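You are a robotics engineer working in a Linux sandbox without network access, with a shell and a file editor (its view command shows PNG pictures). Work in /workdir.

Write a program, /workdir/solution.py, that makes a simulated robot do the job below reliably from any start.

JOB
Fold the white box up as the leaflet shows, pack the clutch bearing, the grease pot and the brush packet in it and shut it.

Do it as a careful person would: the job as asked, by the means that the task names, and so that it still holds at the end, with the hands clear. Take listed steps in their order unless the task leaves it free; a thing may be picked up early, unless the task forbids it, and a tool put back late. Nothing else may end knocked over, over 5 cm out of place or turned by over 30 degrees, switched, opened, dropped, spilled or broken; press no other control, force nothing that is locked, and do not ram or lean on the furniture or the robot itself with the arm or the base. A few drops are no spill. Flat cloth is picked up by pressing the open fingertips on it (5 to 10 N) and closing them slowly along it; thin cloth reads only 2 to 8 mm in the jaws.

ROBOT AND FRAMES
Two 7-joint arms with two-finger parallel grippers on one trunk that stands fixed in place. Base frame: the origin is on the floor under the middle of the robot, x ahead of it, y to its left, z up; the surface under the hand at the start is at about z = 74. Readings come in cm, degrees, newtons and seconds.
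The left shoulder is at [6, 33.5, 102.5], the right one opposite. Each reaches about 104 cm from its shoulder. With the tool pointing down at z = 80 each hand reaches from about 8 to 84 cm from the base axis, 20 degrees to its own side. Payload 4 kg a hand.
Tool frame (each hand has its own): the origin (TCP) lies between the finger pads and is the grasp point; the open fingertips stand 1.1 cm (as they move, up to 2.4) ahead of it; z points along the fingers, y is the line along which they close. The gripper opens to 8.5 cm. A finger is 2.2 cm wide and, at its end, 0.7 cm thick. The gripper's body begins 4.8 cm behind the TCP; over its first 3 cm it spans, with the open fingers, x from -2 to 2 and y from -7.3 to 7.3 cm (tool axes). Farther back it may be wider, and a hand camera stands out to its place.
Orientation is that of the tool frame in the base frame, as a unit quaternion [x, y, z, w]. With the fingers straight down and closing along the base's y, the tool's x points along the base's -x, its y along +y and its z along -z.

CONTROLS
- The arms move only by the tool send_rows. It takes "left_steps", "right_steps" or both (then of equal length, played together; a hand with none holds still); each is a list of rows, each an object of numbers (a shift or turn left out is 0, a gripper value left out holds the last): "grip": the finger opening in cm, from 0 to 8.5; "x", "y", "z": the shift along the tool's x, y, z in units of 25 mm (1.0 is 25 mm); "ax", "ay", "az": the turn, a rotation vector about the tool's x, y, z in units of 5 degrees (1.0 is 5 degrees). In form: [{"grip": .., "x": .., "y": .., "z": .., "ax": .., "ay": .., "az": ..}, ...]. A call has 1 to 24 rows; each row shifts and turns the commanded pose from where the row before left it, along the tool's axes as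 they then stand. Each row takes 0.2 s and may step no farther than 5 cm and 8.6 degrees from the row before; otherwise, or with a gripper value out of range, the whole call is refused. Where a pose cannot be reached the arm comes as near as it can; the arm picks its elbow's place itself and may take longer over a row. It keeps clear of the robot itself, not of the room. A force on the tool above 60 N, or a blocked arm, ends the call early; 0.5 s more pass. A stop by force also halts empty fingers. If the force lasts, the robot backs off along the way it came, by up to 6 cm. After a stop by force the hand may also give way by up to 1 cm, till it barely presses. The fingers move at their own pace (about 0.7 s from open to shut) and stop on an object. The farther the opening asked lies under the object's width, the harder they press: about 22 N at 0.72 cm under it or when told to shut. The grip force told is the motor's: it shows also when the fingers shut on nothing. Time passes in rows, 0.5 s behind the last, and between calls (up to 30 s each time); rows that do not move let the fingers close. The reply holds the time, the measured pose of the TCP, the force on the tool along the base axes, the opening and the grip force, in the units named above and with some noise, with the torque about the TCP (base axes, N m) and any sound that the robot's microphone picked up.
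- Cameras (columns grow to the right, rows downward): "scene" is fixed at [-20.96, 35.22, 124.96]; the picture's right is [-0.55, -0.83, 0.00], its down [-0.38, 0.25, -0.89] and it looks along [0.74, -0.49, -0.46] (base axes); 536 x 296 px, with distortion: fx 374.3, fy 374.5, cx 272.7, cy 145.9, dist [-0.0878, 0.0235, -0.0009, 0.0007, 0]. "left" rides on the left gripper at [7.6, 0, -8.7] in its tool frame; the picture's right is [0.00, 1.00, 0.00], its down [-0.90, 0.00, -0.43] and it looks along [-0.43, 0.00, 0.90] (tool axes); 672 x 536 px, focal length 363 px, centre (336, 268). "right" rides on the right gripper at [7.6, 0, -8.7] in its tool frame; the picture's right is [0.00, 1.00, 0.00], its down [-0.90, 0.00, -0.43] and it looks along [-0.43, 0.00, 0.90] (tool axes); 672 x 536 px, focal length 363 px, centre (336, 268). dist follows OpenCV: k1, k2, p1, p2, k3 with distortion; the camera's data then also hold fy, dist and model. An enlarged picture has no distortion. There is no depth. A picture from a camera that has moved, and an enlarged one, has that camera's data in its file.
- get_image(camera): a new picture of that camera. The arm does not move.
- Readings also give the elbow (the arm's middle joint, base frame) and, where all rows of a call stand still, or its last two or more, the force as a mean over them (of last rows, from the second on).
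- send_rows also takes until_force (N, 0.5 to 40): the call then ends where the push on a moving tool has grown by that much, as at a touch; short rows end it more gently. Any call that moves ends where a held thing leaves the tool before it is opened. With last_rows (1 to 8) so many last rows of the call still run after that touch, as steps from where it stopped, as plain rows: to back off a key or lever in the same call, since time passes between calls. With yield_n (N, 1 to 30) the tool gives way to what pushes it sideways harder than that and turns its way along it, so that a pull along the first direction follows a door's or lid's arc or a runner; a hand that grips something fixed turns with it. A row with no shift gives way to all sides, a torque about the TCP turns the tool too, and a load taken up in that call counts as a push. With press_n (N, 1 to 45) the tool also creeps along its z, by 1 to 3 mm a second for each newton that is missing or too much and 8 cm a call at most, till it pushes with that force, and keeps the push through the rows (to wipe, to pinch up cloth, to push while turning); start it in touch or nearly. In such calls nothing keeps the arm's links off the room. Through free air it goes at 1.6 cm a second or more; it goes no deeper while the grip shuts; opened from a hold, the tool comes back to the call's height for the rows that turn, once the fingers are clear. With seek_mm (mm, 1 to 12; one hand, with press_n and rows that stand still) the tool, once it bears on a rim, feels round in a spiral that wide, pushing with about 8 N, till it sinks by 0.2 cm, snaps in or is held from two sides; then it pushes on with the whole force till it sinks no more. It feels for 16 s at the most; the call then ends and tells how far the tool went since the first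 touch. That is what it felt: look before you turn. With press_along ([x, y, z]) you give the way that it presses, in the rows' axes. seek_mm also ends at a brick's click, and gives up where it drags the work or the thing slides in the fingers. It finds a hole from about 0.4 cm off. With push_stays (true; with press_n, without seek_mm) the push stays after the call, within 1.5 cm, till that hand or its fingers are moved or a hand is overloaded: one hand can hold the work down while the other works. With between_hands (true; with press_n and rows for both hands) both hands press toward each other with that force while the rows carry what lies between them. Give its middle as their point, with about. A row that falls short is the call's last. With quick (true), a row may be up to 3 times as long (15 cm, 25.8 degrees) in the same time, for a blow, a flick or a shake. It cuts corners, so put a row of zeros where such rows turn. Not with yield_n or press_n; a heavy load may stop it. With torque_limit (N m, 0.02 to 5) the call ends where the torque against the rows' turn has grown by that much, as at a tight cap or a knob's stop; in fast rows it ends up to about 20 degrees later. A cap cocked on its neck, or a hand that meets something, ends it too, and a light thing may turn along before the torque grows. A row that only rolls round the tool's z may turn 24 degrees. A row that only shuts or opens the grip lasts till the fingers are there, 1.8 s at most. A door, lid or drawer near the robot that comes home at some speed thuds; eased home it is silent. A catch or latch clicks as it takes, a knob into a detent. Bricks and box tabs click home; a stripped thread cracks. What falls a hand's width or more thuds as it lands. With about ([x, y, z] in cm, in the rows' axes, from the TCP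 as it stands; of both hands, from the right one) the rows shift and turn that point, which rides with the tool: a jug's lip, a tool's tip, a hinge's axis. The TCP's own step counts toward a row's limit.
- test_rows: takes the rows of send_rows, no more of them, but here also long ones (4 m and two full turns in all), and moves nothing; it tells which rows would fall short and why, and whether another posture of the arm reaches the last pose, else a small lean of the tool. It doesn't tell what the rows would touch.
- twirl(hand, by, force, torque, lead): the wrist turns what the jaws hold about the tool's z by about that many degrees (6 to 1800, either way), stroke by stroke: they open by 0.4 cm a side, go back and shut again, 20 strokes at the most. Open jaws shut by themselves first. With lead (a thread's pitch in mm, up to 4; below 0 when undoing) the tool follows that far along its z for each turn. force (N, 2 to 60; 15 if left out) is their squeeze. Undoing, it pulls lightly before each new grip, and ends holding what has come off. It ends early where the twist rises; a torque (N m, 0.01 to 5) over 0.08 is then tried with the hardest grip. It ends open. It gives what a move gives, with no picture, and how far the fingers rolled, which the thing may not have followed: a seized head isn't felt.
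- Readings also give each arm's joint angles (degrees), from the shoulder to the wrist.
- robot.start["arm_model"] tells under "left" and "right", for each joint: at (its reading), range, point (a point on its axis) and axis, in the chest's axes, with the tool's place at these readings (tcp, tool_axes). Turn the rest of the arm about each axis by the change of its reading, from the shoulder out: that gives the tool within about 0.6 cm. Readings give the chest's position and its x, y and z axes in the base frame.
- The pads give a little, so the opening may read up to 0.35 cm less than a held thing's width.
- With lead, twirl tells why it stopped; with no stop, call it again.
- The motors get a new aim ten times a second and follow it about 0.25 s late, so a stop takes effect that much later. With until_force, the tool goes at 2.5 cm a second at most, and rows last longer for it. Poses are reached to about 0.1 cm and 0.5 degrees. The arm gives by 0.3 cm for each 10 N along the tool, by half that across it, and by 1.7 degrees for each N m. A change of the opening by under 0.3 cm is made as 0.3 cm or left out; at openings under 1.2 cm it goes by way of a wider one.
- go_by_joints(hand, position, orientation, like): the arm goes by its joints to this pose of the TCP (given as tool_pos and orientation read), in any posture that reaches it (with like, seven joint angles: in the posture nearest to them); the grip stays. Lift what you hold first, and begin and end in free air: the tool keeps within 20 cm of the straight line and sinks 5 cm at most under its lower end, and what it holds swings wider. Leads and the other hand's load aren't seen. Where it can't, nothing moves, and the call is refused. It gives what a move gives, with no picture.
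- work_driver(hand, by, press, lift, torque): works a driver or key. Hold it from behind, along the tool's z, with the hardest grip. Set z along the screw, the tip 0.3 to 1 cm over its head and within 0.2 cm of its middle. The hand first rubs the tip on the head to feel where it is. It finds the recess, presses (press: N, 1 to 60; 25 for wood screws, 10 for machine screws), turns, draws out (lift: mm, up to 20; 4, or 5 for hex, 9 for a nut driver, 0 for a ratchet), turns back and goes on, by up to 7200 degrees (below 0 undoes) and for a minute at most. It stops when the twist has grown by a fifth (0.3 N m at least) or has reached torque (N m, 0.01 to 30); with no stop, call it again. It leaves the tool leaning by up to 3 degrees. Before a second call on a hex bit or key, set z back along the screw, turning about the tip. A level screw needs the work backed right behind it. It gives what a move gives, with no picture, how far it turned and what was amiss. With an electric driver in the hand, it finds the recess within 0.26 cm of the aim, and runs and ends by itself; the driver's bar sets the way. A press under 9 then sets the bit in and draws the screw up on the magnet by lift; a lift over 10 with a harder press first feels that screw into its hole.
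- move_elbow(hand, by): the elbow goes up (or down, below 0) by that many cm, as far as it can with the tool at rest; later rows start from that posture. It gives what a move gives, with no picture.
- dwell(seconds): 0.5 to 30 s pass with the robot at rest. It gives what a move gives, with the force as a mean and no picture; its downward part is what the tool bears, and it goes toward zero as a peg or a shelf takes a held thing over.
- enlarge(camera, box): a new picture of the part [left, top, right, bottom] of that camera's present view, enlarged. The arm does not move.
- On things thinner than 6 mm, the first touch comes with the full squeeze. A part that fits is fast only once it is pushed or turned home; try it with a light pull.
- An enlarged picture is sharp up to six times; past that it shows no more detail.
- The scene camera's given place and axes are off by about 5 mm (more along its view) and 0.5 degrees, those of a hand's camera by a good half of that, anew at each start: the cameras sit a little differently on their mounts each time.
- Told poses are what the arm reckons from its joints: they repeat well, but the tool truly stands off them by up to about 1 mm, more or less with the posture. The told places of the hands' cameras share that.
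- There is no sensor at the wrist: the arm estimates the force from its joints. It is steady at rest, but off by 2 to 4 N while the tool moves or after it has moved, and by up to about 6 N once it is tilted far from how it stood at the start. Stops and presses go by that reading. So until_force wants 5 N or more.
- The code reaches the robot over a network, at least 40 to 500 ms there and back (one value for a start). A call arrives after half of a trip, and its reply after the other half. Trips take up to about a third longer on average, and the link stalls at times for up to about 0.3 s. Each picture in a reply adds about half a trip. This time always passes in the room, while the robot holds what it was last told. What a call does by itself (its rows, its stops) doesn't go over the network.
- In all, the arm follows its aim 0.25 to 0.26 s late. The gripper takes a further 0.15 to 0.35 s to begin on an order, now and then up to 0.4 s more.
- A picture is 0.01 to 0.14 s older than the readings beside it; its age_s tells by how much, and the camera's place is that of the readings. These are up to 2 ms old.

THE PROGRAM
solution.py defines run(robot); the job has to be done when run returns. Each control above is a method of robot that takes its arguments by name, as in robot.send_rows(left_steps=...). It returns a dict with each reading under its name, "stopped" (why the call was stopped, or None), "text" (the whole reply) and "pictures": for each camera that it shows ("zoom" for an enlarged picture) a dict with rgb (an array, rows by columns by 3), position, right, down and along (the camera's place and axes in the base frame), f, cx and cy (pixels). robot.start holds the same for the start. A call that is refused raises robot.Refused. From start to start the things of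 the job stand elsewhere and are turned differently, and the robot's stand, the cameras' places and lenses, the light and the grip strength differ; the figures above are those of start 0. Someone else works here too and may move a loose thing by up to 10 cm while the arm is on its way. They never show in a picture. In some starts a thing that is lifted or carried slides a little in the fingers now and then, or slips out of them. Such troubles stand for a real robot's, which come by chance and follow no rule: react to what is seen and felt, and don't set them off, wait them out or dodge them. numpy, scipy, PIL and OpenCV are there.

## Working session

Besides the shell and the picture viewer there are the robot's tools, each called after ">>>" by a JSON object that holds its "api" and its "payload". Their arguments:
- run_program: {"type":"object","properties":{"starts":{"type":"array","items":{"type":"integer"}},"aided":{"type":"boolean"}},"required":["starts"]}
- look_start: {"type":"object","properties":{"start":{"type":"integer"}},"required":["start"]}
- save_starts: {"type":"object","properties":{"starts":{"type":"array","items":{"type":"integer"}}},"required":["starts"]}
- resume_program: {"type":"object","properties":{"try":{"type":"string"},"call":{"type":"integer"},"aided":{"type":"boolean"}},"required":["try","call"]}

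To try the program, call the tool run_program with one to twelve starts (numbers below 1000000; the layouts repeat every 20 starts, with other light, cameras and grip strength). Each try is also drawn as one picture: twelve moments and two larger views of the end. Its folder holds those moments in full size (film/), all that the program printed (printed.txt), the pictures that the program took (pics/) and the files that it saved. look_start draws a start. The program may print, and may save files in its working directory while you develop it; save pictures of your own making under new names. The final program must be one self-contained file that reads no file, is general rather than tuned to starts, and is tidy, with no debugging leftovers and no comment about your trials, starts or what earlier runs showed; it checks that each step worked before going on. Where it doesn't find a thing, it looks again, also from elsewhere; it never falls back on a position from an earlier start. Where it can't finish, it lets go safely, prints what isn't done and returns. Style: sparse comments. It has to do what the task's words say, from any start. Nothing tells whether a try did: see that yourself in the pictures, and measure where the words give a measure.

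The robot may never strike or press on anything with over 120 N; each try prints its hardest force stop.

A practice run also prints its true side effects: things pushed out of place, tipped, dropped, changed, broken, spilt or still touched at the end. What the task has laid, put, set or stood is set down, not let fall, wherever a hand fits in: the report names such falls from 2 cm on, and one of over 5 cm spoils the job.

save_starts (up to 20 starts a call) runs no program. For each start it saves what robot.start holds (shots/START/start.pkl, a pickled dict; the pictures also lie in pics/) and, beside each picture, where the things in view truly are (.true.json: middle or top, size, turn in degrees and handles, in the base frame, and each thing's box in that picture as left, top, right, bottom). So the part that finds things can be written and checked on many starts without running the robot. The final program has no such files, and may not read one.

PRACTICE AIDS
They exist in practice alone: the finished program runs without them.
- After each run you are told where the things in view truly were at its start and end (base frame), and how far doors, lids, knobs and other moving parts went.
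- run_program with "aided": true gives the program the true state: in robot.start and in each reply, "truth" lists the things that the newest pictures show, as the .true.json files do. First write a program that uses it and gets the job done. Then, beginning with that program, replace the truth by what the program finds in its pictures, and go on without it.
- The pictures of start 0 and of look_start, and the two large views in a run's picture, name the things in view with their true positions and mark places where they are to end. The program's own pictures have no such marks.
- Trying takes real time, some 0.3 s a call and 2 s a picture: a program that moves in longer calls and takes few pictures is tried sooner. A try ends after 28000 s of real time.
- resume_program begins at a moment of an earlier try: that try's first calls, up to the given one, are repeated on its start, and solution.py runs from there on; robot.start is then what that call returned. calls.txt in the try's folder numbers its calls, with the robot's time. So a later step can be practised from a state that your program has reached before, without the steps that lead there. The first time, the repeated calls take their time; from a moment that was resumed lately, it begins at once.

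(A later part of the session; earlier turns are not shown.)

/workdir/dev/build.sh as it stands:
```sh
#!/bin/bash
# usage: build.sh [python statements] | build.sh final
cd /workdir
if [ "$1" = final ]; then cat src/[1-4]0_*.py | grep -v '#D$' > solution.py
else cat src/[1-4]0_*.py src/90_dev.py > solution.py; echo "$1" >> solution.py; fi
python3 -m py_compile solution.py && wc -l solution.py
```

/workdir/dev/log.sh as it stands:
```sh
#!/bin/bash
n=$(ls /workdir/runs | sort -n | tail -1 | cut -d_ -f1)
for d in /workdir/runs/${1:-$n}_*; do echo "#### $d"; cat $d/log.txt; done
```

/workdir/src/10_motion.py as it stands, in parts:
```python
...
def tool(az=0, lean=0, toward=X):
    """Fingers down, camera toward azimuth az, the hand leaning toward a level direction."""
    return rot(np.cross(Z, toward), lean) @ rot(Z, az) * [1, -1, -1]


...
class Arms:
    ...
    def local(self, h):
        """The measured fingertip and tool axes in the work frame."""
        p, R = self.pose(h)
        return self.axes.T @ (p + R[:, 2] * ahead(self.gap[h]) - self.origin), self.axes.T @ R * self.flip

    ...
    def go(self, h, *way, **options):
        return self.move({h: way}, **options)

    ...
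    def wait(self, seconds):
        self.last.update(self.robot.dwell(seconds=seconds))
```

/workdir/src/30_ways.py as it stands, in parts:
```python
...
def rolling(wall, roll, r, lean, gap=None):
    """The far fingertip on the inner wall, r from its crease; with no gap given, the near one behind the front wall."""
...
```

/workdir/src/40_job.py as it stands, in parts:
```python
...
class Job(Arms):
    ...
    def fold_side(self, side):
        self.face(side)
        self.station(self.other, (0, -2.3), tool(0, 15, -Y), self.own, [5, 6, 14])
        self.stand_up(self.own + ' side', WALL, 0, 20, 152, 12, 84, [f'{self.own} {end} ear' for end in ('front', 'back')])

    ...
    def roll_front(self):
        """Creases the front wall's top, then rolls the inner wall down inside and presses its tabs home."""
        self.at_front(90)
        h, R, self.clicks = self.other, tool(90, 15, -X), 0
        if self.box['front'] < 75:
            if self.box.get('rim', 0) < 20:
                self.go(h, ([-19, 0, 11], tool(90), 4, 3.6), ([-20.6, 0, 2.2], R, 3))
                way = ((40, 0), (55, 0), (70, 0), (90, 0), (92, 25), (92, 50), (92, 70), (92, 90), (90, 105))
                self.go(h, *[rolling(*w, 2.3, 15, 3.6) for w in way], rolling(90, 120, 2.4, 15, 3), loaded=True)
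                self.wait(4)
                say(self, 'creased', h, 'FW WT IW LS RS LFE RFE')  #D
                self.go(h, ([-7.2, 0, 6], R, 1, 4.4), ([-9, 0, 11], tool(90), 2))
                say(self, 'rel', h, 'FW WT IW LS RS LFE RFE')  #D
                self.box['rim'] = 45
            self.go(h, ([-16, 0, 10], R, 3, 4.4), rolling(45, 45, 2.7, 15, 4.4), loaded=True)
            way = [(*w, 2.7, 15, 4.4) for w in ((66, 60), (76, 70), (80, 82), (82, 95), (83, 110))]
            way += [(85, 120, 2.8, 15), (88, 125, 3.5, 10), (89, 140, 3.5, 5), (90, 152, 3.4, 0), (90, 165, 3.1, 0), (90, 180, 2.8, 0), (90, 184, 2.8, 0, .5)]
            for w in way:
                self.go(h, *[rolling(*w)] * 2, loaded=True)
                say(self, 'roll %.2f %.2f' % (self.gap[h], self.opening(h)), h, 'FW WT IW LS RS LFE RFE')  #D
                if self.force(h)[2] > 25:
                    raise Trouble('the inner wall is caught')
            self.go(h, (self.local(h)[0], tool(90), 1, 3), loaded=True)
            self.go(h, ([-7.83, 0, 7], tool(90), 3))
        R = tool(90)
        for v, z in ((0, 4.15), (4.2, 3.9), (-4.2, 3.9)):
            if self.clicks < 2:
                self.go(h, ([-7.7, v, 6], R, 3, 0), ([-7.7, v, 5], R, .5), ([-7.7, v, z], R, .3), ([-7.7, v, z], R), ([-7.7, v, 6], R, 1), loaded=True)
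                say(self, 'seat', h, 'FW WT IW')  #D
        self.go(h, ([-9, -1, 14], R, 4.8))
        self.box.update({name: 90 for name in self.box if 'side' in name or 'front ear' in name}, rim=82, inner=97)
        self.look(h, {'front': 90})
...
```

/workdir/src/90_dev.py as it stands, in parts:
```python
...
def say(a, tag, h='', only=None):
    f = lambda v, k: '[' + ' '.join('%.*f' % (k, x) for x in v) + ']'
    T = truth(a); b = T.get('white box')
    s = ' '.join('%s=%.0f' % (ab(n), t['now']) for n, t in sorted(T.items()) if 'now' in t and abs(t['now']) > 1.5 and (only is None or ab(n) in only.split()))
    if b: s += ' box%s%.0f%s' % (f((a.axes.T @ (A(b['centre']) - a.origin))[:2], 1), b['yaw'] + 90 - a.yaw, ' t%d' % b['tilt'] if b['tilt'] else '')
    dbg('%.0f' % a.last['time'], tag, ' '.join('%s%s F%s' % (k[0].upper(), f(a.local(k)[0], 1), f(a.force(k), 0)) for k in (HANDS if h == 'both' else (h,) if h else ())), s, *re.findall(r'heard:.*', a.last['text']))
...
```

>>> {"api": "resume_program", "payload": {"try": "038_start16", "call": 38, "aided": true}}

```text
start 16: the program ran to its end; ended at 370 s after 146 calls; force stops 0; side effects: spares box is still touched; picture: runs/041_start16/film.png
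truly, at the start (base frame, cm): white box middle [37.0, -25.9, 74.1], turned -78.0 degrees; clutch bearing middle [32.8, 1.6, 74.9], turned -63.0 degrees; white box inside top [37.1, -25.9, 74.3], turned -78.0 degrees; grease pot middle [40.6, 2.7, 74.9], turned 86.0 degrees; brush packet middle [49.7, 2.4, 74.9], turned 14.0 degrees; white box right back ear middle [49.0, -33.3, 74.1], turned to 0.0 degrees (shut 90.0, open 0.0); white box right lid wing middle [58.7, -30.2, 74.1], turned to 0.0 degrees (shut 90.0, open 0.0); white box right side middle [39.0, -35.5, 74.1], turned to 0.0 degrees (shut 90.0, open 0.0); white box back wall middle [47.0, -23.7, 74.1], turned to -0.0 degrees (shut 90.0, open 0.0); box leaflet middle [60.0, -58.5, 87.3], turned -91.0 degrees; white box lid middle [56.5, -21.7, 74.1], turned to 0.0 degrees (shut 90.0, open 0.0); white box lid flap middle [65.6, -19.7, 74.1], turned to 0.0 degrees (shut 90.0, open 0.0); white box left back ear middle [44.9, -14.2, 74.1], turned to 0.0 degrees (shut 90.0, open 0.0); white box right front ear middle [28.8, -37.6, 74.1], turned to -0.0 degrees (shut 90.0, open 0.0); white box left lid wing middle [55.0, -13.0, 74.1], turned to 0.0 degrees (shut 90.0, open 0.0); white box left side middle [34.9, -16.4, 74.1], turned to 0.0 degrees (shut 90.0, open 0.0)
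truly, at the end (base frame, cm): white box middle [45.2, 0.0, 74.1], turned -87.0 degrees; clutch bearing middle [40.0, 29.2, 74.9], turned -63.0 degrees; white box inside top [45.4, 0.1, 74.3], turned -87.0 degrees; grease pot middle [40.8, 19.9, 74.9], turned 86.0 degrees; brush packet middle [33.0, 24.1, 74.9], turned -91.0 degrees; white box back wall middle [55.5, 0.6, 74.1], turned to 0.0 degrees (shut 90.0, open 0.0); white box left back ear middle [53.1, 6.0, 76.5], turned to 80.7 degrees (shut 90.0, open 0.0); white box right back ear middle [53.6, -5.1, 76.5], turned to 81.8 degrees (shut 90.0, open 0.0); white box left side middle [44.8, 7.9, 76.3], turned to 84.4 degrees (shut 90.0, open 0.0); white box right side middle [45.6, -7.8, 76.3], turned to 83.8 degrees (shut 90.0, open 0.0); white box inner wall middle [34.9, -0.5, 78.9], turned to 65.5 degrees (shut 90.0, open 0.0); white box wall top middle [33.6, -0.5, 77.0], turned to 29.7 degrees (shut 90.0, open 0.0); white box left front ear middle [36.8, 4.9, 76.5], turned to 82.1 degrees (shut 90.0, open 0.0); white box right front ear middle [37.1, -5.7, 76.5], turned to 78.7 degrees (shut 90.0, open 0.0); white box front wall middle [35.4, -0.4, 75.4], turned to 37.4 degrees (shut 90.0, open 0.0); white box lid middle [65.2, 1.0, 74.2], turned to -0.0 degrees (shut 90.0, open 0.0)
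truly, parts that move: white box right back ear turns from 90 (shut) to 0 (open) degrees: 0 at the start, -12.6 to 144.8 on the way, 81.8 at the end; white box right lid wing turns from 90 (shut) to 0 (open) degrees: 0 at the start, 0 to 0 on the way, 0 at the end; white box right side turns from 90 (shut) to 0 (open) degrees: 0 at the start, 0 to 140.4 on the way, 83.8 at the end; white box back wall turns from 90 (shut) to 0 (open) degrees: -0 at the start, -0 to 0.1 on the way, 0 at the end; white box lid turns from 90 (shut) to 0 (open) degrees: 0 at the start, -0.1 to 0 on the way, -0 at the end; white box lid flap turns from 90 (shut) to 0 (open) degrees: 0 at the start, 0 to 0 on the way, 0 at the end; white box left back ear turns from 90 (shut) to 0 (open) degrees: 0 at the start, -14.7 to 143.3 on the way, 80.7 at the end; white box right front ear turns from 90 (shut) to 0 (open) degrees: -0 at the start, -12.7 to 143.1 on the way, 78.7 at the end
Trying to roll the front wall over: the front wall did not lock.
Trying to roll the front wall over: the front wall did not lock.
```

```bash
cd /workdir && sh dev/log.sh
```

```text
#### /workdir/runs/041_start16
== 2 slide the blank clear, call 38, t 75
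79   see#40  [-0.05 -0.03 -0.18] sh 0.90  
  ! stopped stopped in row 23 (right hand): the held thing left the tool; the commanded pose is now the measured one
92 slid R[4.1 -0.2 0.3] F[-1 -5 11]  box[-2.7 -3.0]2
94   see#47  [-0.02  0.   -0.79] sh 0.94  
101 slid R[3.8 0.2 0.3] F[-5 0 10]  box[-0.7 0.2]1
103   see#53  [-0.   -0.05 -0.38] sh 0.93  
== 3 stand a side up, call 53, t 103
112   see#59  [ 0.01 -0.04 -0.38] sh 0.92  
118 in 1 R[0.1 12.3 0.0] F[1 12 3]  box[-0.0 0.1]0
120 in 3.00 R[0.1 11.9 0.0] F[-0 25 5]  box[0.1 -0.3]0
124 arc R[0.1 9.8 3.3] F[1 -0 -0] RS=16 box[0.1 -0.3]0
127 rel R[0.0 13.1 0.6] F[0 -1 0] RS=16 box[0.1 -0.3]0
143 over R[0.1 5.1 2.2] F[-1 4 7] RS=140 box[0.1 -0.3]0
146   see#70  [ 0.06 -0.04 -0.65] sh 0.85 RS 84/84 RFE 0/-1 RBE -1/-1 
== 4 stand a side up, call 70, t 146
156   see#78  [ 0.03 -0.06 -0.61] sh 0.93  
163 in 0 L[0.1 12.4 -0.0] F[-1 13 4]  box[-0.0 0.1]1
164 in 2.98 L[0.1 11.9 -0.0] F[-0 24 4]  box[-0.0 -0.2]1
169 arc L[0.1 9.9 3.2] F[0 -0 -1] LS=19 RS=83 box[-0.0 -0.2]1
171 rel L[0.0 13.1 0.6] F[1 -2 0] LS=19 RS=83 box[0.1 -0.2]1
187 over L[0.2 5.1 2.2] F[-1 3 9] LS=141 RS=83 box[0.1 -0.2]1
190   see#89  [ 0.09 -0.01 -0.45] sh 0.86 LS 84/84 LFE -0/-1 LBE -1/-1 
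== 5 turn the ears in, call 89, t 190
192   see#91  [ 0.08  0.02 -0.39] sh 0.94  
201 ear  LFE=82 LS=77 RS=83 box[0.0 -0.0]0
211 ear  LBE=81 LFE=82 LS=78 RS=83 box[0.0 -0.0]0
221   see#105  [-0.01 -0.03  0.28] sh 0.65  
231 ear  LBE=81 LFE=82 LS=78 RFE=79 RS=78 box[0.0 -0.0]-0
241 ear  LBE=81 LFE=82 LS=78 RBE=82 RFE=79 RS=78 box[0.0 0.1]-0
246   see#115  [ 0.1  -0.13 -0.11] sh 0.97 LFE 82/82 LBE 79/81 RFE 80/79 RBE 81/82 LS 77/78 RS 77/78 
== 6 raise the front wall, call 115, t 246
256   see#121  [-0.01 -0.02 -0.14] sh 0.98  
263 in R[-18.3 -0.3 0.2] F[-12 2 1]  box[0.1 0.0]0
268 duck R[-17.7 -0.1 1.3] F[-7 1 2] FW=6 IW=8 WT=9 box[0.2 -0.1]0
271 up R[-9.3 -0.3 7.5] F[-1 -1 1] FW=89 IW=5 WT=6 box[0.2 -0.1]0
274   see#128  [-0.   -0.07 -0.05] sh 0.89 FW 44/42 
== 7 roll the front wall over, call 128, t 274
290 creased R[-6.6 0.0 4.2] F[-4 -6 27] FW=92 IW=40 LFE=115 LS=84 RFE=115 RS=84 WT=54 box[0.0 0.1]0
291 rel R[-9.0 -0.1 11.0] F[-1 0 0] FW=52 IW=20 LFE=82 LS=84 RFE=82 RS=84 WT=28 box[0.0 0.1]0
295 roll 4.40 4.41 R[-10.6 -0.1 6.5] F[-1 -1 0] FW=73 IW=20 LFE=86 LS=83 RFE=86 RS=82 WT=30 box[0.1 0.1]0
296 roll 4.40 4.41 R[-8.8 -0.0 6.0] F[-1 -0 1] FW=84 IW=23 LFE=88 LS=82 RFE=88 RS=82 WT=37 box[0.1 0.1]0
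298 roll 4.40 4.41 R[-7.9 -0.0 5.1] F[-1 -0 2] FW=89 IW=29 LFE=92 LS=82 RFE=93 RS=82 WT=46 box[0.1 0.1]0
299 roll 4.40 4.44 R[-7.5 -0.1 4.3] F[-0 -1 4] FW=91 IW=34 LFE=97 LS=83 RFE=98 RS=82 WT=54 box[0.1 0.1]0
300 roll 4.40 4.47 R[-7.4 -0.0 3.8] F[-1 -2 9] FW=91 IW=50 LFE=97 LS=83 RFE=97 RS=83 WT=52 box[0.1 0.1]0
301 roll 3.31 3.48 R[-6.7 -0.0 3.3] F[-0 -2 9] FW=91 IW=68 LFE=95 LS=84 RFE=95 RS=84 WT=51 box[0.1 0.1]0
302 roll 3.75 3.84 R[-6.4 0.0 2.5] F[-1 -0 5] FW=91 IW=77 LFE=94 LS=84 RFE=94 RS=84 WT=52 box[0.1 0.1]0
303 roll 3.13 3.15 R[-6.7 0.0 1.9] F[-3 -0 6] FW=89 IW=85 LFE=91 LS=85 RFE=91 RS=85 WT=55 box[0.1 0.1]0
304 roll 2.48 2.49 R[-7.0 0.0 1.5] F[-1 -1 3] FW=89 IW=98 LFE=90 LS=86 RFE=90 RS=86 WT=55 box[0.1 0.1]0
306 roll 1.70 1.80 R[-7.4 -0.0 1.4] F[1 2 1] FW=89 IW=108 LFE=90 LS=87 RFE=90 RS=87 WT=56 box[0.1 0.1]0
307 roll 0.90 0.99 R[-7.8 -0.0 1.4] F[2 2 -3] FW=91 IW=121 LFE=90 LS=87 RFE=90 RS=87 WT=57 box[0.1 0.1]0
308 roll 0.50 0.93 R[-7.8 -0.0 1.4] F[2 1 -4] FW=91 IW=121 LFE=90 LS=87 RFE=90 RS=87 WT=58 box[0.1 0.1]0
313 seat R[-7.9 -0.0 6.1] F[-4 -1 4] FW=51 IW=57 WT=34 box[0.1 0.1]0
316 seat R[-7.9 2.8 5.7] F[-6 -18 1] FW=41 IW=67 WT=34 box[0.6 1.7]-8
  ! stopped stopped in row 5 (right hand): the held thing left the tool; the commanded pose is now the measured one
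320 seat R[-7.8 -4.2 6.1] F[-0 -2 -1] FW=35 IW=61 WT=28 box[0.3 -0.2]2
321   see#154  [ 0.16 -0.09  0.3 ] sh 0.37 FW 15/35 
321 TROUBLE the front wall did not lock L[3.4 -0.2 0.7] F[1 -4 40] R[-9.5 -0.3 14.1] F[1 1 -1] FW=35 IW=61 LBE=81 LFE=82 LS=84 RBE=82 RFE=78 RS=82 WT=28 box[-0.2 0.1]-0
343 roll 4.40 4.41 R[-10.6 0.0 6.5] F[0 -0 0] FW=36 IW=61 LFE=82 LS=84 RFE=78 RS=82 WT=28 box[-0.4 0.5]-0
345 roll 4.40 4.41 R[-8.9 -0.0 5.9] F[-0 0 -1] FW=35 IW=62 LFE=82 LS=84 RFE=78 RS=82 WT=28 box[-0.4 0.5]-0
346 roll 4.40 4.41 R[-7.9 0.1 5.1] F[-1 1 1] FW=36 IW=82 LFE=82 LS=84 RFE=78 RS=82 WT=36 box[-0.4 0.5]-0
347 roll 4.40 4.47 R[-7.9 0.1 4.7] F[-5 -2 12] FW=35 IW=83 LFE=85 LS=88 RFE=83 RS=88 WT=43 box[-0.4 0.5]-0
348 roll 4.40 4.68 R[-7.6 0.1 3.5] F[-2 0 5] FW=58 IW=78 LFE=115 LS=90 RFE=113 RS=90 WT=45 box[-0.3 0.5]-0
350 roll 3.31 3.60 R[-7.0 0.0 3.1] F[-2 0 6] FW=65 IW=78 LFE=116 LS=92 RFE=114 RS=91 WT=43 box[-0.3 0.5]-0
352 roll 3.75 4.17 R[-6.6 0.1 2.4] F[-3 -0 6] FW=66 IW=80 LFE=109 LS=92 RFE=105 RS=92 WT=42 box[-0.3 0.5]-0
352 roll 3.13 3.51 R[-6.8 0.1 1.9] F[-0 0 7] FW=68 IW=80 LFE=110 LS=92 RFE=104 RS=91 WT=42 box[-0.3 0.5]-0
354 roll 2.48 3.36 R[-7.0 0.1 1.7] F[-1 -1 8] FW=67 IW=81 LFE=106 LS=92 RFE=101 RS=92 WT=42 box[-0.3 0.5]-0
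355 roll 1.70 3.36 R[-7.2 0.1 1.7] F[2 0 6] FW=64 IW=82 LFE=92 LS=91 RFE=88 RS=91 WT=41 box[-0.3 0.5]-0
356 roll 0.90 3.36 R[-7.6 0.1 1.8] F[3 1 4] FW=58 IW=83 LFE=87 LS=90 RFE=87 RS=90 WT=41 box[-0.3 0.5]-0
357 roll 0.50 3.36 R[-7.6 0.1 1.7] F[3 1 5] FW=58 IW=83 LFE=87 LS=90 RFE=87 RS=90 WT=41 box[-0.3 0.5]-0
  ! stopped stopped in row 1 (right hand): the held thing left the tool; the commanded pose is now the measured one
362 seat R[-7.8 -0.0 5.8] F[0 -0 -0] FW=48 IW=73 WT=33 box[-0.3 0.5]-0
365 seat R[-7.7 4.3 5.9] F[-1 0 -1] FW=37 IW=66 WT=30 box[-0.3 0.5]-0
369 seat R[-7.8 -4.2 5.8] F[-1 -0 -1] FW=37 IW=66 WT=30 box[-0.3 0.5]-0
370   see#184  [ 0.29 -0.25 -0.22] sh 0.47 FW 18/37 
370 TROUBLE the front wall did not lock L[3.7 -0.2 0.7] F[-2 1 40] R[-9.0 -1.2 13.8] F[0 -1 -2] FW=37 IW=66 LBE=81 LFE=82 LS=84 RBE=82 RFE=79 RS=84 WT=30 box[-0.3 0.3]0
```

```bash
cd /workdir && grep -l "click" runs/*/log.txt runs/*/printed.txt 2>/dev/null; ls dev/old; wc -l dev/e*.py dev/old/*; 
```

```text
runs/025_start14/log.txt
10_motion.py
20_vision.py
30_fold.py
90_dev.py
   23 dev/e1.py
   25 dev/e2.py
   45 dev/e3.py
   75 dev/e4.py
   42 dev/e5.py
  151 dev/old/10_motion.py
  191 dev/old/20_vision.py
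  162 dev/old/30_fold.py
   30 dev/old/90_dev.py
  744 total
```

```bash
cd /workdir && cat runs/025_start14/log.txt | cut -c1-200; grep -n "def run" -A60 runs/025_start14/solution.py | tail -70; echo ------; cat runs/024_start14/log.txt | cut -c1-200;  grep -n "def run" -A60 runs/024_start14/solution.py | tail -50
```

```text
218 seat R[-7.7 -0.0 4.6] F[-1 -0 4] FW=89 IW=98 WT=81 box[0. 0.]-92 heard: click, click
219 seat R[-7.7 -0.0 4.6] F[-1 -3 8] FW=89 IW=98 WT=81 box[0. 0.]-92
220 seat R[-7.7 -0.0 4.6] F[-1 -3 12] FW=90 IW=98 WT=81 box[0. 0.]-92
220 seat R[-7.6 -0.0 4.5] F[-2 -3 15] FW=91 IW=97 WT=82 box[0. 0.]-92
221 seat R[-7.8 0.0 7.0] F[-2 -1 -1] FW=89 IW=97 WT=82 box[0. 0.]-92
229 grip R[-7.8 -0.0 1.6] F[-0 -1 -2] FW=90 IW=98 LBE=80 LFE=90 LS=89 RBE=82 RS=89 WT=83 box[-0.   0.4]-92
[33.4  2.8 74. ]
   z0 0.02 in [ 20.06 -10.91   0.05] [ -0.71 -14.03   3.1 ]
252 arc L[19.9 2.6 0.2] F[-9 6 42] R[20.0 -8.8 3.0] F[-0 -1 -0] RLW=3 box[0. 0.]-92
254 rel R[20.0 -11.8 0.6] F[-0 -1 -1] RLW=3 box[0. 0.]-92
257 over R[19.9 -5.0 1.1] F[-1 -2 0] RLW=3 box[0. 0.]-92
259 rel R[20.0 -10.6 8.0] F[1 -2 -1] RLW=3 box[0. 0.]-92
   z0 -0.02 in [19.99 11.   -0.01] [-1.85 14.37  3.7 ]
277 arc L[20.0 8.7 2.9] F[0 2 -0] R[20.0 -2.3 0.3] F[-9 -7 41] LLW=6 box[0. 0.]-91
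279 rel L[20.0 11.9 0.6] F[1 2 -2] LLW=6 box[0. 0.]-91
282 over L[20.0 5.0 1.2] F[2 1 0] LLW=6 box[0. 0.]-91
286 rel L[20.1 10.7 7.8] F[2 1 -2] LLW=6 box[0. 0.]-91
   z0 -0.04 in [31.47 -0.02  0.42] [16.79 -2.42  0.  ]
305 arc L[29.2 -0.0 3.0] F[0 1 -1] R[17.1 0.4 0.3] F[-10 -7 42] LF=21 box[0. 0.]-92
307 rel L[32.4 0.0 0.3] F[0 1 -0] LF=21 box[0. 0.]-92
310 over L[25.1 0.0 1.7] F[-7 4 6] LF=152 box[0. 0.]-92
313 rel L[31.2 0.1 8.1] F[-1 1 0] LF=61 box[0.1 0. ]-92
317 end  FW=89 IW=96 LBE=80 LLW=6 LF=61 RBE=82 RLW=3 RS=89 WT=82 box[-0.1 -0.2]-92
310:def run(robot):
311-    a = Arms(robot); a.o = A([46.3, .0, 74]); a.B = rot(Z, -1.6); a.gap = dict(left=0, right=3)
312-    a.sc = __import__('pickle').load(open('/workdir/shots/14/start.pkl', 'rb'))['pictures']['scene']
313-    h = 'right'; R = tool(90)
314-    a.go(h, ([-7.7, 0, 5.5], R, 2, 0))
315-    for z in (4.4, 4.2, 4.0, 3.8):
316-        a.go(h, ([-7.7, 0, z], R, .3), loaded=True); say(a, 'seat', h, 'FW WT IW')
317-    a.go(h, ([-7.8, 0, 7], R, 2)); say(a, 'seat', h, 'FW WT IW')
318-    a.free('left', 3 * Z)
319-    a.go('left', ([4, 0, 10], tool(45, 30, X + Y)), ([5, 8, 12], tool()))
320-    a.go(h, ([-7.8, 0, 7], R, 2, 3), ([-7.8, 0, 1.6], R))
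321-    a.go(h, ([-7.8, 0, 1.6], R, 2, .6), loaded=True); say(a, 'grip', h)
322-    a.go(h, ([-20.8, 2, 1.6], R, 1.5), loaded=True)
323-    a.go(h, ([-20.8, 2, 1.6], R, 1.5, 3))
324-    a.go(h, ([-20.8, 2, 9], R, 3)); snap(a, at=(0, 0, 0), r=25); boxtruth(a); dbg(a.o)
325-    a.move({'right': a.swing('right', [15, -13, 9], 0), 'left': a.swing('left', [20, 6, 10], 0)})
326-    hold(a, 'left', (20, 2.5), tool(0, 15, Y))
327-    fold_up(a, 'right', (20, -7.2), -Y, 3.45, 0, 158, only='RLW lid BW')
328-    a.free('left', 3 * Z)
329-    a.go('left', ([20, 3.5, 9], tool(0, 15, Y)), ([20, 14, 9], tool()))
330-    hold(a, 'right', (20, -2.), tool(0, 12, -Y)); boxtruth(a)
331-    fold_up(a, 'left', (20, 7.2), Y, 3.45, 0, 158, only='LLW lid BW')
332-    a.free('right', 3 * Z)
333-    a.go('right', ([20, -3, 9], tool(0, 12, -Y)), ([14, -2, 9], tool(-45, 20, -X - Y)))
334-    a.go('left', *a.swing('left', [33, 3, 9], -90))
335-    hold(a, 'right', (17, 0), tool(-45, 20, -X - Y)); boxtruth(a)
336-    fold_up(a, 'left', (27.6, 0), X, 3.52, -90, 158, lean=8, only='LF lid BW')
337-    a.free('right', 3 * Z)
338-    a.go('right', ([14, -2, 10], tool(-45, 20, -X - Y)), ([5, -18, 14], tool()))
339-    snap(a, at=(12, 0, 0), r=22); say(a, 'end')
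------
197 roll 4.40 4.45 0 R[-10.6 0.0 6.6] F[-3 -0 0] FW=66 IW=11 LFE=86 LS=84 RS=85 WT=49 box[0. 0.]-92
198 roll 4.40 4.47 0 R[-8.9 0.0 6.0] F[-3 0 0] FW=77 IW=12 LFE=87 LS=84 RS=84 WT=57 box[0. 0.]-92
199 roll 4.40 4.47 0 R[-8.0 0.0 5.1] F[-2 1 2] FW=82 IW=15 LFE=88 LS=84 RS=84 WT=67 box[0. 0.]-92
201 roll 4.40 4.47 1 R[-7.6 0.1 4.3] F[-2 1 2] FW=85 IW=21 LFE=91 LS=85 RS=85 WT=73 box[0. 0.]-92
202 roll 4.40 4.47 2 R[-7.4 0.1 3.6] F[-1 1 5] FW=87 IW=24 LFE=92 LS=87 RS=87 WT=80 box[0. 0.]-92
203 roll 3.31 3.33 1 R[-6.8 0.1 3.1] F[-1 0 4] FW=87 IW=24 LFE=90 LS=89 RS=89 WT=92 box[0. 0.]-92
205 roll 3.75 3.73 1 R[-6.5 0.1 2.4] F[-1 1 3] FW=90 IW=24 LFE=92 LS=90 RS=90 WT=97 box[0. 0.]-92
  ! stopped stopped in row 3 (right hand): the held thing left the tool; the commanded pose is now the measured one
207 roll 3.13 3.20 1 R[-6.7 0.0 1.8] F[-1 0 3] FW=88 IW=41 LFE=90 LS=90 RS=90 WT=97 box[0. 0.]-92
208 roll 2.48 2.35 4 R[-7.2 0.0 1.6] F[-3 -1 5] FW=89 IW=56 LFE=90 LS=90 RS=90 WT=97 box[0. 0.]-92
210 roll 1.70 2.00 15 R[-7.3 0.0 1.5] F[-1 -0 2] FW=88 IW=68 LFE=90 LS=89 RS=89 WT=92 box[ 0.  -0.1]-92
212 roll 0.90 1.48 21 R[-7.6 0.0 1.6] F[3 1 -1] FW=89 IW=94 LFE=90 LS=88 RS=88 WT=75 box[ 0.  -0.1]-92
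213 roll 0.50 0.93 22 R[-7.8 -0.0 1.6] F[-2 0 1] FW=90 IW=107 LFE=90 LS=88 RS=88 WT=73 box[ 0.  -0.1]-92
time: 212.8
left_tool_pos: [50.58, 0.8, 76.82]
left_orientation: [0.897, 0.358, -0.236, 0.109]
left_ft_force: [-1.1, 4.0, 41.6]
left_mean force: [-1.11, 4.0, 41.57]
left_still pressing with: 42
left_ft_torque: [-0.36, 0.36, 0.09]
left_finger_gap: 0.0
left_grasp_force: 28.9
left_joint angles: [14.8, 59.2, -11.6, 73.3, -20.4, 61.5, -53.3]
left_elbow: [40.99, 24.3, 124.1]
right_tool_pos: [38.47, 0.32, 77.97]
right_orientation: [0.717, 0.697, -0.001, 0.0]
right_ft_force: [-2.1, 0.4, 1.0]
right_mean force: [-1.55, 0.14, 0.82]
right_ft_torque: [0.13, -0.19, 0.09]
right_finger_gap: 0.93
right_grasp_force: 21.8
right_joint angles: [31.5, 43.9, -21.7, 101.1, 23.5, 39.7, 22.4]
right_elbow: [31.01, -18.42, 132.99]
right joints allow a turn about the tool's z of: [270.0, -190.0]
chest position: [-0.08, 0.01, 102.48]
chest axes: [[1.0, 0.0, 0.0008], [0.0, 1.0, -0.0001], [-0.0008, 0.0001, 1.0]]
216 rel R[-7.9 -0.0 9.0] F[1 -1 -0] FW=90 IW=102 LBE=80 LFE=90 LS=88 RBE=82 RS=88 WT=77 box[ 0.  -0.1]-92
298:def run(robot):
299-    a = Arms(robot); a.o = A([46.3, .1, 74]); a.B = rot(Z, -1.6); a.gap = dict(left=0, right=3)
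300-    a.sc = __import__('pickle').load(open('/workdir/shots/14/start.pkl', 'rb'))['pictures']['scene']
301-    roll_front(a)
```

```bash
cd /workdir && for r in 021 022 023; do echo "## $r"; cat runs/${r}_start14/log.txt | grep -v "^left_\|^right\|^chest" | cut -c1-160 | tail -22; done; grep -n "def rolling" -A45 runs/023_start14/solution.py
```

```text
## 021
  ! stopped stopped in row 2 (right hand): the held thing left the tool; the commanded pose is now the measured one
170 push R[-10.0 0.5 5.1] F[-4 -0 1] FW=80 LFE=86 LS=73 RFE=86 RS=71 box[ 0.2 -0.1]-91
171 push R[-9.4 -0.1 3.1] F[-5 1 3] FW=86 LFE=88 LS=73 RFE=88 RS=71 box[ 0.2 -0.1]-91
172 push R[-9.0 -0.1 3.1] F[-7 2 4] FW=93 LFE=99 LS=73 RFE=98 RS=71 box[ 0.2 -0.1]-91
178 rel R[-17.9 -0.2 5.8] F[0 -1 -1] FW=51 LFE=81 LS=73 RFE=78 RS=71 box[ 0.2 -0.1]-91
183 up 3.60 R[-15.3 0.1 4.8] F[-1 -0 1] FW=57 LFE=81 LS=73 RFE=78 RS=71 box[ 0.2 -0.1]-91
184 up 3.60 R[-13.6 0.1 5.9] F[-1 0 0] FW=69 LFE=82 LS=73 RFE=81 RS=71 WT=2 box[ 0.2 -0.1]-91
185 up 3.60 R[-10.9 0.1 6.7] F[-2 0 -0] FW=87 IW=2 LFE=89 LS=73 RFE=88 RS=71 WT=3 box[ 0.2 -0.1]-91
186 up 3.55 R[-9.2 0.1 6.6] F[-4 0 0] FW=95 IW=6 LFE=108 LS=73 RFE=106 RS=70 WT=8 box[ 0.2 -0.1]-91
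187 up 3.60 R[-8.1 0.1 6.2] F[-5 -1 4] FW=98 IW=12 LFE=122 LS=72 RFE=117 RS=70 WT=16 box[ 0.2 -0.1]-91
188 up 3.67 R[-7.4 0.1 5.5] F[-3 -0 7] FW=100 IW=12 LFE=128 LS=70 RFE=124 RS=68 WT=26 box[ 0.2 -0.1]-91
189 up 3.67 R[-7.0 0.1 4.9] F[-3 0 10] FW=101 IW=12 LFE=129 LS=69 RFE=128 RS=68 WT=46 box[ 0.2 -0.1]-91
190 up 3.73 R[-7.0 0.2 4.7] F[-3 -1 16] FW=102 IW=12 LFE=132 LS=69 RFE=133 RS=69 WT=48 box[ 0.2 -0.1]-91
191 roll 3.20 5 R[-6.5 0.1 4.6] F[-2 -4 23] FW=102 IW=10 LFE=137 LS=71 RFE=138 RS=71 WT=53 box[ 0.2 -0.1]-91
192 roll 2.67 10 R[-6.0 0.1 4.6] F[3 -6 32] FW=101 IW=9 LFE=140 LS=72 RFE=140 RS=72 WT=59 box[ 0.2 -0.1]-91
  ! stopped stopped in row 2 (right hand): the held thing left the tool; the commanded pose is now the measured one
194 roll 2.25 0 R[-5.9 0.2 4.9] F[-2 -1 4] FW=99 IW=7 LFE=133 LS=72 RFE=133 RS=73 WT=58 box[ 0.2 -0.1]-91
  ! stopped stopped in row 6 (right hand): the held thing left the tool; the commanded pose is now the measured one
197 roll 2.20 18 R[-6.8 0.4 3.7] F[-5 -1 5] FW=100 LFE=133 LS=71 RFE=136 RS=72 WT=50 box[ 0.2 -0.1]-91
198 roll 2.20 29 R[-6.7 0.4 3.4] F[2 -4 41] FW=102 IW=-5 LFE=140 LS=72 RFE=140 RS=72 WT=65 box[ 0.2 -0.1]-91
201 roll 2.20 28 R[-6.7 0.4 3.4] F[3 -4 40] FW=101 IW=-6 LFE=143 LS=72 RFE=143 RS=72 WT=68 box[ 0.2 -0.1]-91
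204 rel R[-7.7 -0.1 8.8] F[-1 -1 -2] FW=59 LBE=83 LFE=82 LS=71 RBE=84 RFE=82 RS=71 WT=37 box[ 0.2 -0.1]-91
## 022
162 lift R[-16.9 -0.1 3.2] F[-8 3 2] FW=16 IW=11 WT=12 box[ 0.2 -0.1]-91
163 lift R[-15.4 -0.2 5.0] F[-5 2 2] FW=32 IW=11 WT=12 box[ 0.3 -0.1]-91
164 lift R[-13.6 -0.3 6.3] F[-4 1 1] FW=50 IW=9 WT=10 box[ 0.3 -0.1]-91
165 lift R[-11.4 -0.3 7.2] F[-3 3 1] FW=70 IW=6 WT=7 box[ 0.3 -0.1]-91
167 lift R[-9.2 -0.3 7.5] F[-3 1 2] FW=89 IW=5 WT=6 box[ 0.3 -0.1]-91
168 rel R[-19.5 -0.3 5.9] F[-0 -1 0] FW=42 LFE=82 LS=78 RFE=81 RS=79 box[ 0.3 -0.1]-91
174 up 3.60 R[-16.5 -0.1 3.3] F[-3 -0 1] FW=46 LFE=82 LS=78 RFE=81 RS=79 box[ 0.3 -0.1]-91
175 up 3.60 R[-15.2 -0.1 4.7] F[-1 -0 1] FW=56 LFE=82 LS=78 RFE=81 RS=79 box[ 0.3 -0.1]-91
176 up 3.60 R[-13.6 -0.1 5.9] F[-1 1 0] FW=68 IW=2 LFE=84 LS=78 RFE=84 RS=79 WT=3 box[ 0.3 -0.1]-91
178 up 3.55 R[-10.9 -0.1 6.7] F[-2 -0 1] FW=86 IW=3 LFE=89 LS=78 RFE=89 RS=79 WT=4 box[ 0.3 -0.1]-91
179 up 3.60 R[-9.2 -0.1 6.6] F[-2 0 1] FW=92 IW=8 LFE=102 LS=78 RFE=102 RS=79 WT=10 box[ 0.3 -0.1]-91
180 up 3.65 R[-8.0 -0.1 6.2] F[-3 -1 5] FW=94 IW=12 LFE=109 LS=78 RFE=111 RS=79 WT=22 box[ 0.3 -0.1]-91
181 up 3.67 R[-7.3 -0.0 5.5] F[-1 1 6] FW=94 IW=12 LFE=109 LS=78 RFE=111 RS=79 WT=41 box[ 0.3 -0.1]-91
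181 up 3.67 R[-6.9 -0.0 4.8] F[-1 -2 9] FW=94 IW=12 LFE=111 LS=79 RFE=111 RS=79 WT=57 box[ 0.3 -0.1]-91
182 up 3.73 R[-6.9 -0.0 4.6] F[-1 -2 13] FW=93 IW=13 LFE=112 LS=81 RFE=112 RS=81 WT=62 box[ 0.3 -0.1]-91
184 roll 3.15 3 R[-6.6 -0.0 4.0] F[1 -3 14] FW=92 IW=12 LFE=111 LS=89 RFE=111 RS=89 WT=82 box[ 0.3 -0.1]-91
185 roll 2.33 8 R[-6.8 -0.0 4.1] F[-7 -5 26] FW=92 IW=14 LFE=111 LS=91 RFE=111 RS=91 WT=84 box[ 0.3 -0.1]-91
186 roll 2.25 10 R[-6.8 -0.0 4.1] F[-9 -8 38] FW=92 IW=16 LFE=111 LS=92 RFE=111 RS=92 WT=85 box[ 0.3 -0.1]-91
188 roll 2.08 38 R[-6.8 -0.0 4.1] F[-8 -10 45] FW=92 IW=18 LFE=110 LS=92 RFE=110 RS=92 WT=84 box[ 0.3 -0.1]-91
189 roll 2.08 38 R[-6.8 0.0 4.0] F[-2 -12 49] FW=91 IW=23 LFE=109 LS=92 RFE=109 RS=92 WT=83 box[ 0.3 -0.1]-92
190 roll 2.08 37 R[-6.8 0.0 4.0] F[-2 -12 51] FW=91 IW=27 LFE=108 LS=92 RFE=108 RS=92 WT=81 box[ 0.3 -0.1]-92
192 rel R[-7.7 -0.2 9.0] F[1 -1 -0] FW=52 IW=11 LBE=80 LFE=83 LS=85 RBE=82 RFE=84 RS=86 WT=47 box[ 0.3 -0.1]-92
## 023
196 roll 4.40 4.47 0 R[-12.6 0.0 6.3] F[-2 1 0] FW=52 IW=11 LFE=83 LS=85 RFE=84 RS=86 WT=47 box[0. 0.]-92
198 roll 4.40 4.47 0 R[-10.8 -0.1 6.4] F[-1 0 0] FW=64 IW=11 LFE=85 LS=84 RFE=85 RS=85 WT=51 box[0. 0.]-92
199 roll 4.40 4.47 0 R[-9.0 0.0 5.8] F[-1 -1 2] FW=75 IW=13 LFE=87 LS=84 RFE=87 RS=84 WT=60 box[0. 0.]-92
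200 roll 4.40 4.47 0 R[-8.2 0.0 5.0] F[-1 -1 2] FW=80 IW=15 LFE=88 LS=84 RFE=88 RS=84 WT=69 box[0. 0.]-92
202 roll 4.40 4.47 1 R[-7.8 0.0 4.2] F[-0 -1 4] FW=83 IW=22 LFE=91 LS=85 RFE=89 RS=85 WT=74 box[0. 0.]-92
203 roll 4.40 4.53 2 R[-7.6 0.0 3.5] F[0 -2 5] FW=85 IW=24 LFE=90 LS=88 RFE=89 RS=88 WT=84 box[0. 0.]-92
204 roll 3.08 3.15 1 R[-7.0 0.0 3.0] F[-0 -0 3] FW=86 IW=24 LFE=89 LS=89 RFE=89 RS=89 WT=94 box[0. 0.]-92
206 roll 2.78 2.92 5 R[-7.0 0.1 2.7] F[1 -0 4] FW=88 IW=30 LFE=90 LS=90 RFE=90 RS=90 WT=98 box[0. 0.]-92
  ! stopped stopped in row 3 (right hand): the held thing left the tool; the commanded pose is now the measured one
208 roll 2.28 2.40 3 R[-7.2 0.1 2.2] F[0 1 2] FW=88 IW=47 LFE=90 LS=90 RFE=90 RS=90 WT=97 box[0. 0.]-92
209 roll 1.65 1.85 6 R[-7.4 0.1 2.1] F[-0 -0 8] FW=88 IW=61 LFE=90 LS=90 RFE=90 RS=90 WT=96 box[0. 0.]-92
210 roll 0.90 1.80 39 R[-7.5 0.1 2.1] F[1 -2 12] FW=88 IW=67 LFE=90 LS=90 RFE=90 RS=90 WT=92 box[0. 0.]-92
211 roll 0.50 1.75 39 R[-7.5 0.1 2.1] F[1 -2 12] FW=88 IW=68 LFE=90 LS=90 RFE=90 RS=90 WT=92 box[0. 0.]-92
214 rel R[-7.8 0.0 9.0] F[0 -1 0] FW=52 IW=35 LBE=80 LFE=83 LS=85 RBE=82 RFE=84 RS=86 WT=56 box[ 0.  -0.1]-92
```

```bash
cd /workdir && python3 - <<'EOF'
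p='src/40_job.py'; s=open(p).read()
def cut(a,b,new=''):
    global s
    i=s.index(a); j=s.index(b,i); s=s[:i]+new+s[j:]
s=s.replace("WALL, 0, 20, 152, 12, 84,","WALL, 0, 20, 166, 12, 90,")
cut("                way = ((40, 0), (55, 0)","                self.wait(4)",'''                way = [(*w, 2.3) for w in ((40, 0), (55, 0), (70, 0), (90, 0), (92, 25), (92, 50), (92, 70))] + [(90, 85, 1.8), (88, 100, 1.3), (88, 115, 1.2)]
                for w in way:  #D
                    self.go(h, rolling(*w, 15, 3.6), loaded=True)  #D
                    say(self, 'crease', h, 'FW WT IW LS RS LFE RFE')  #D
                self.go(h, *[rolling(*w, 15, 3.6) for w in way[-1:]], loaded=True)
''')
s=s.replace("            self.go(h, (self.local(h)[0], tool(90), 1, 3), loaded=True)\n",'''            for z in (1.1, .8, .5):  #D
                self.go(h, ([-7.83, 0, z], tool(90), .15), loaded=True)
                say(self, 'drag', h, 'FW WT IW LS RS LFE RFE')  #D
            self.go(h, (self.local(h)[0], tool(90), 1, 3), loaded=True)
''')
open(p,'w').write(s)
EOF
dev/build.sh "RETRIES, STOP, RESUME = 0, 9, '/workdir/runs/041_start16/step03.pkl'"
```

```text
1038 solution.py
```

>>> {"api": "resume_program", "payload": {"try": "041_start16", "call": 53, "aided": true}}

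```text
start 16: the program ran to its end; ended at 345 s after 121 calls; force stops 0; side effects: none; picture: runs/042_start16/film.png
truly, at the start (base frame, cm): white box middle [37.0, -25.9, 74.1], turned -78.0 degrees; clutch bearing middle [32.8, 1.6, 74.9], turned -63.0 degrees; white box inside top [37.1, -25.9, 74.3], turned -78.0 degrees; grease pot middle [40.6, 2.7, 74.9], turned 86.0 degrees; brush packet middle [49.7, 2.4, 74.9], turned 14.0 degrees; white box right back ear middle [49.0, -33.3, 74.1], turned to 0.0 degrees (shut 90.0, open 0.0); white box right lid wing middle [58.7, -30.2, 74.1], turned to 0.0 degrees (shut 90.0, open 0.0); white box right side middle [39.0, -35.5, 74.1], turned to 0.0 degrees (shut 90.0, open 0.0); white box back wall middle [47.0, -23.7, 74.1], turned to -0.0 degrees (shut 90.0, open 0.0); box leaflet middle [60.0, -58.5, 87.3], turned -91.0 degrees; white box lid middle [56.5, -21.7, 74.1], turned to 0.0 degrees (shut 90.0, open 0.0); white box lid flap middle [65.6, -19.7, 74.1], turned to 0.0 degrees (shut 90.0, open 0.0); white box left back ear middle [44.9, -14.2, 74.1], turned to 0.0 degrees (shut 90.0, open 0.0); white box right front ear middle [28.8, -37.6, 74.1], turned to -0.0 degrees (shut 90.0, open 0.0); white box left lid wing middle [55.0, -13.0, 74.1], turned to 0.0 degrees (shut 90.0, open 0.0); white box left side middle [34.9, -16.4, 74.1], turned to 0.0 degrees (shut 90.0, open 0.0)
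truly, at the end (base frame, cm): white box middle [30.9, 0.2, 74.2], turned -90.0 degrees; clutch bearing middle [40.0, 29.2, 74.9], turned -63.0 degrees; white box inside top [31.0, 0.2, 74.3], turned -90.0 degrees; grease pot middle [40.8, 19.9, 74.9], turned 86.0 degrees; brush packet middle [33.0, 24.1, 74.9], turned -91.0 degrees; white box wall top middle [23.0, 0.3, 78.4], turned to 80.6 degrees (shut 90.0, open 0.0); white box inner wall middle [23.4, 0.3, 76.4], turned to 98.2 degrees (shut 90.0, open 0.0); white box front wall middle [22.7, 0.3, 76.3], turned to 89.4 degrees (shut 90.0, open 0.0); white box right front ear middle [23.0, -4.7, 76.2], turned to 89.5 degrees (shut 90.0, open 0.0); white box left front ear middle [23.0, 5.3, 76.2], turned to 89.5 degrees (shut 90.0, open 0.0); white box right side middle [30.8, -7.4, 76.3], turned to 90.3 degrees (shut 90.0, open 0.0); white box left side middle [30.9, 7.9, 76.3], turned to 90.3 degrees (shut 90.0, open 0.0); white box right back ear middle [38.9, -5.0, 76.2], turned to 84.4 degrees (shut 90.0, open 0.0); white box left back ear middle [39.0, 5.5, 76.2], turned to 82.5 degrees (shut 90.0, open 0.0); white box back wall middle [41.1, 0.2, 74.2], turned to -0.1 degrees (shut 90.0, open 0.0); white box left lid wing middle [51.2, 9.0, 74.2], turned to 0.0 degrees (shut 90.0, open 0.0)
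truly, parts that move: white box right back ear turns from 90 (shut) to 0 (open) degrees: 0 at the start, -64.6 to 149.7 on the way, 84.4 at the end; white box right lid wing turns from 90 (shut) to 0 (open) degrees: 0 at the start, 0 to 0 on the way, 0 at the end; white box right side turns from 90 (shut) to 0 (open) degrees: 0 at the start, 0 to 156.2 on the way, 90.3 at the end; white box back wall turns from 90 (shut) to 0 (open) degrees: -0 at the start, -0.3 to -0 on the way, -0.1 at the end; white box lid turns from 90 (shut) to 0 (open) degrees: 0 at the start, 0 to 0.1 on the way, 0.1 at the end; white box lid flap turns from 90 (shut) to 0 (open) degrees: 0 at the start, 0 to 0 on the way, 0 at the end; white box left back ear turns from 90 (shut) to 0 (open) degrees: 0 at the start, -66.4 to 148.3 on the way, 82.5 at the end; white box right front ear turns from 90 (shut) to 0 (open) degrees: -0 at the start, -64.7 to 151.4 on the way, 89.5 at the end
```

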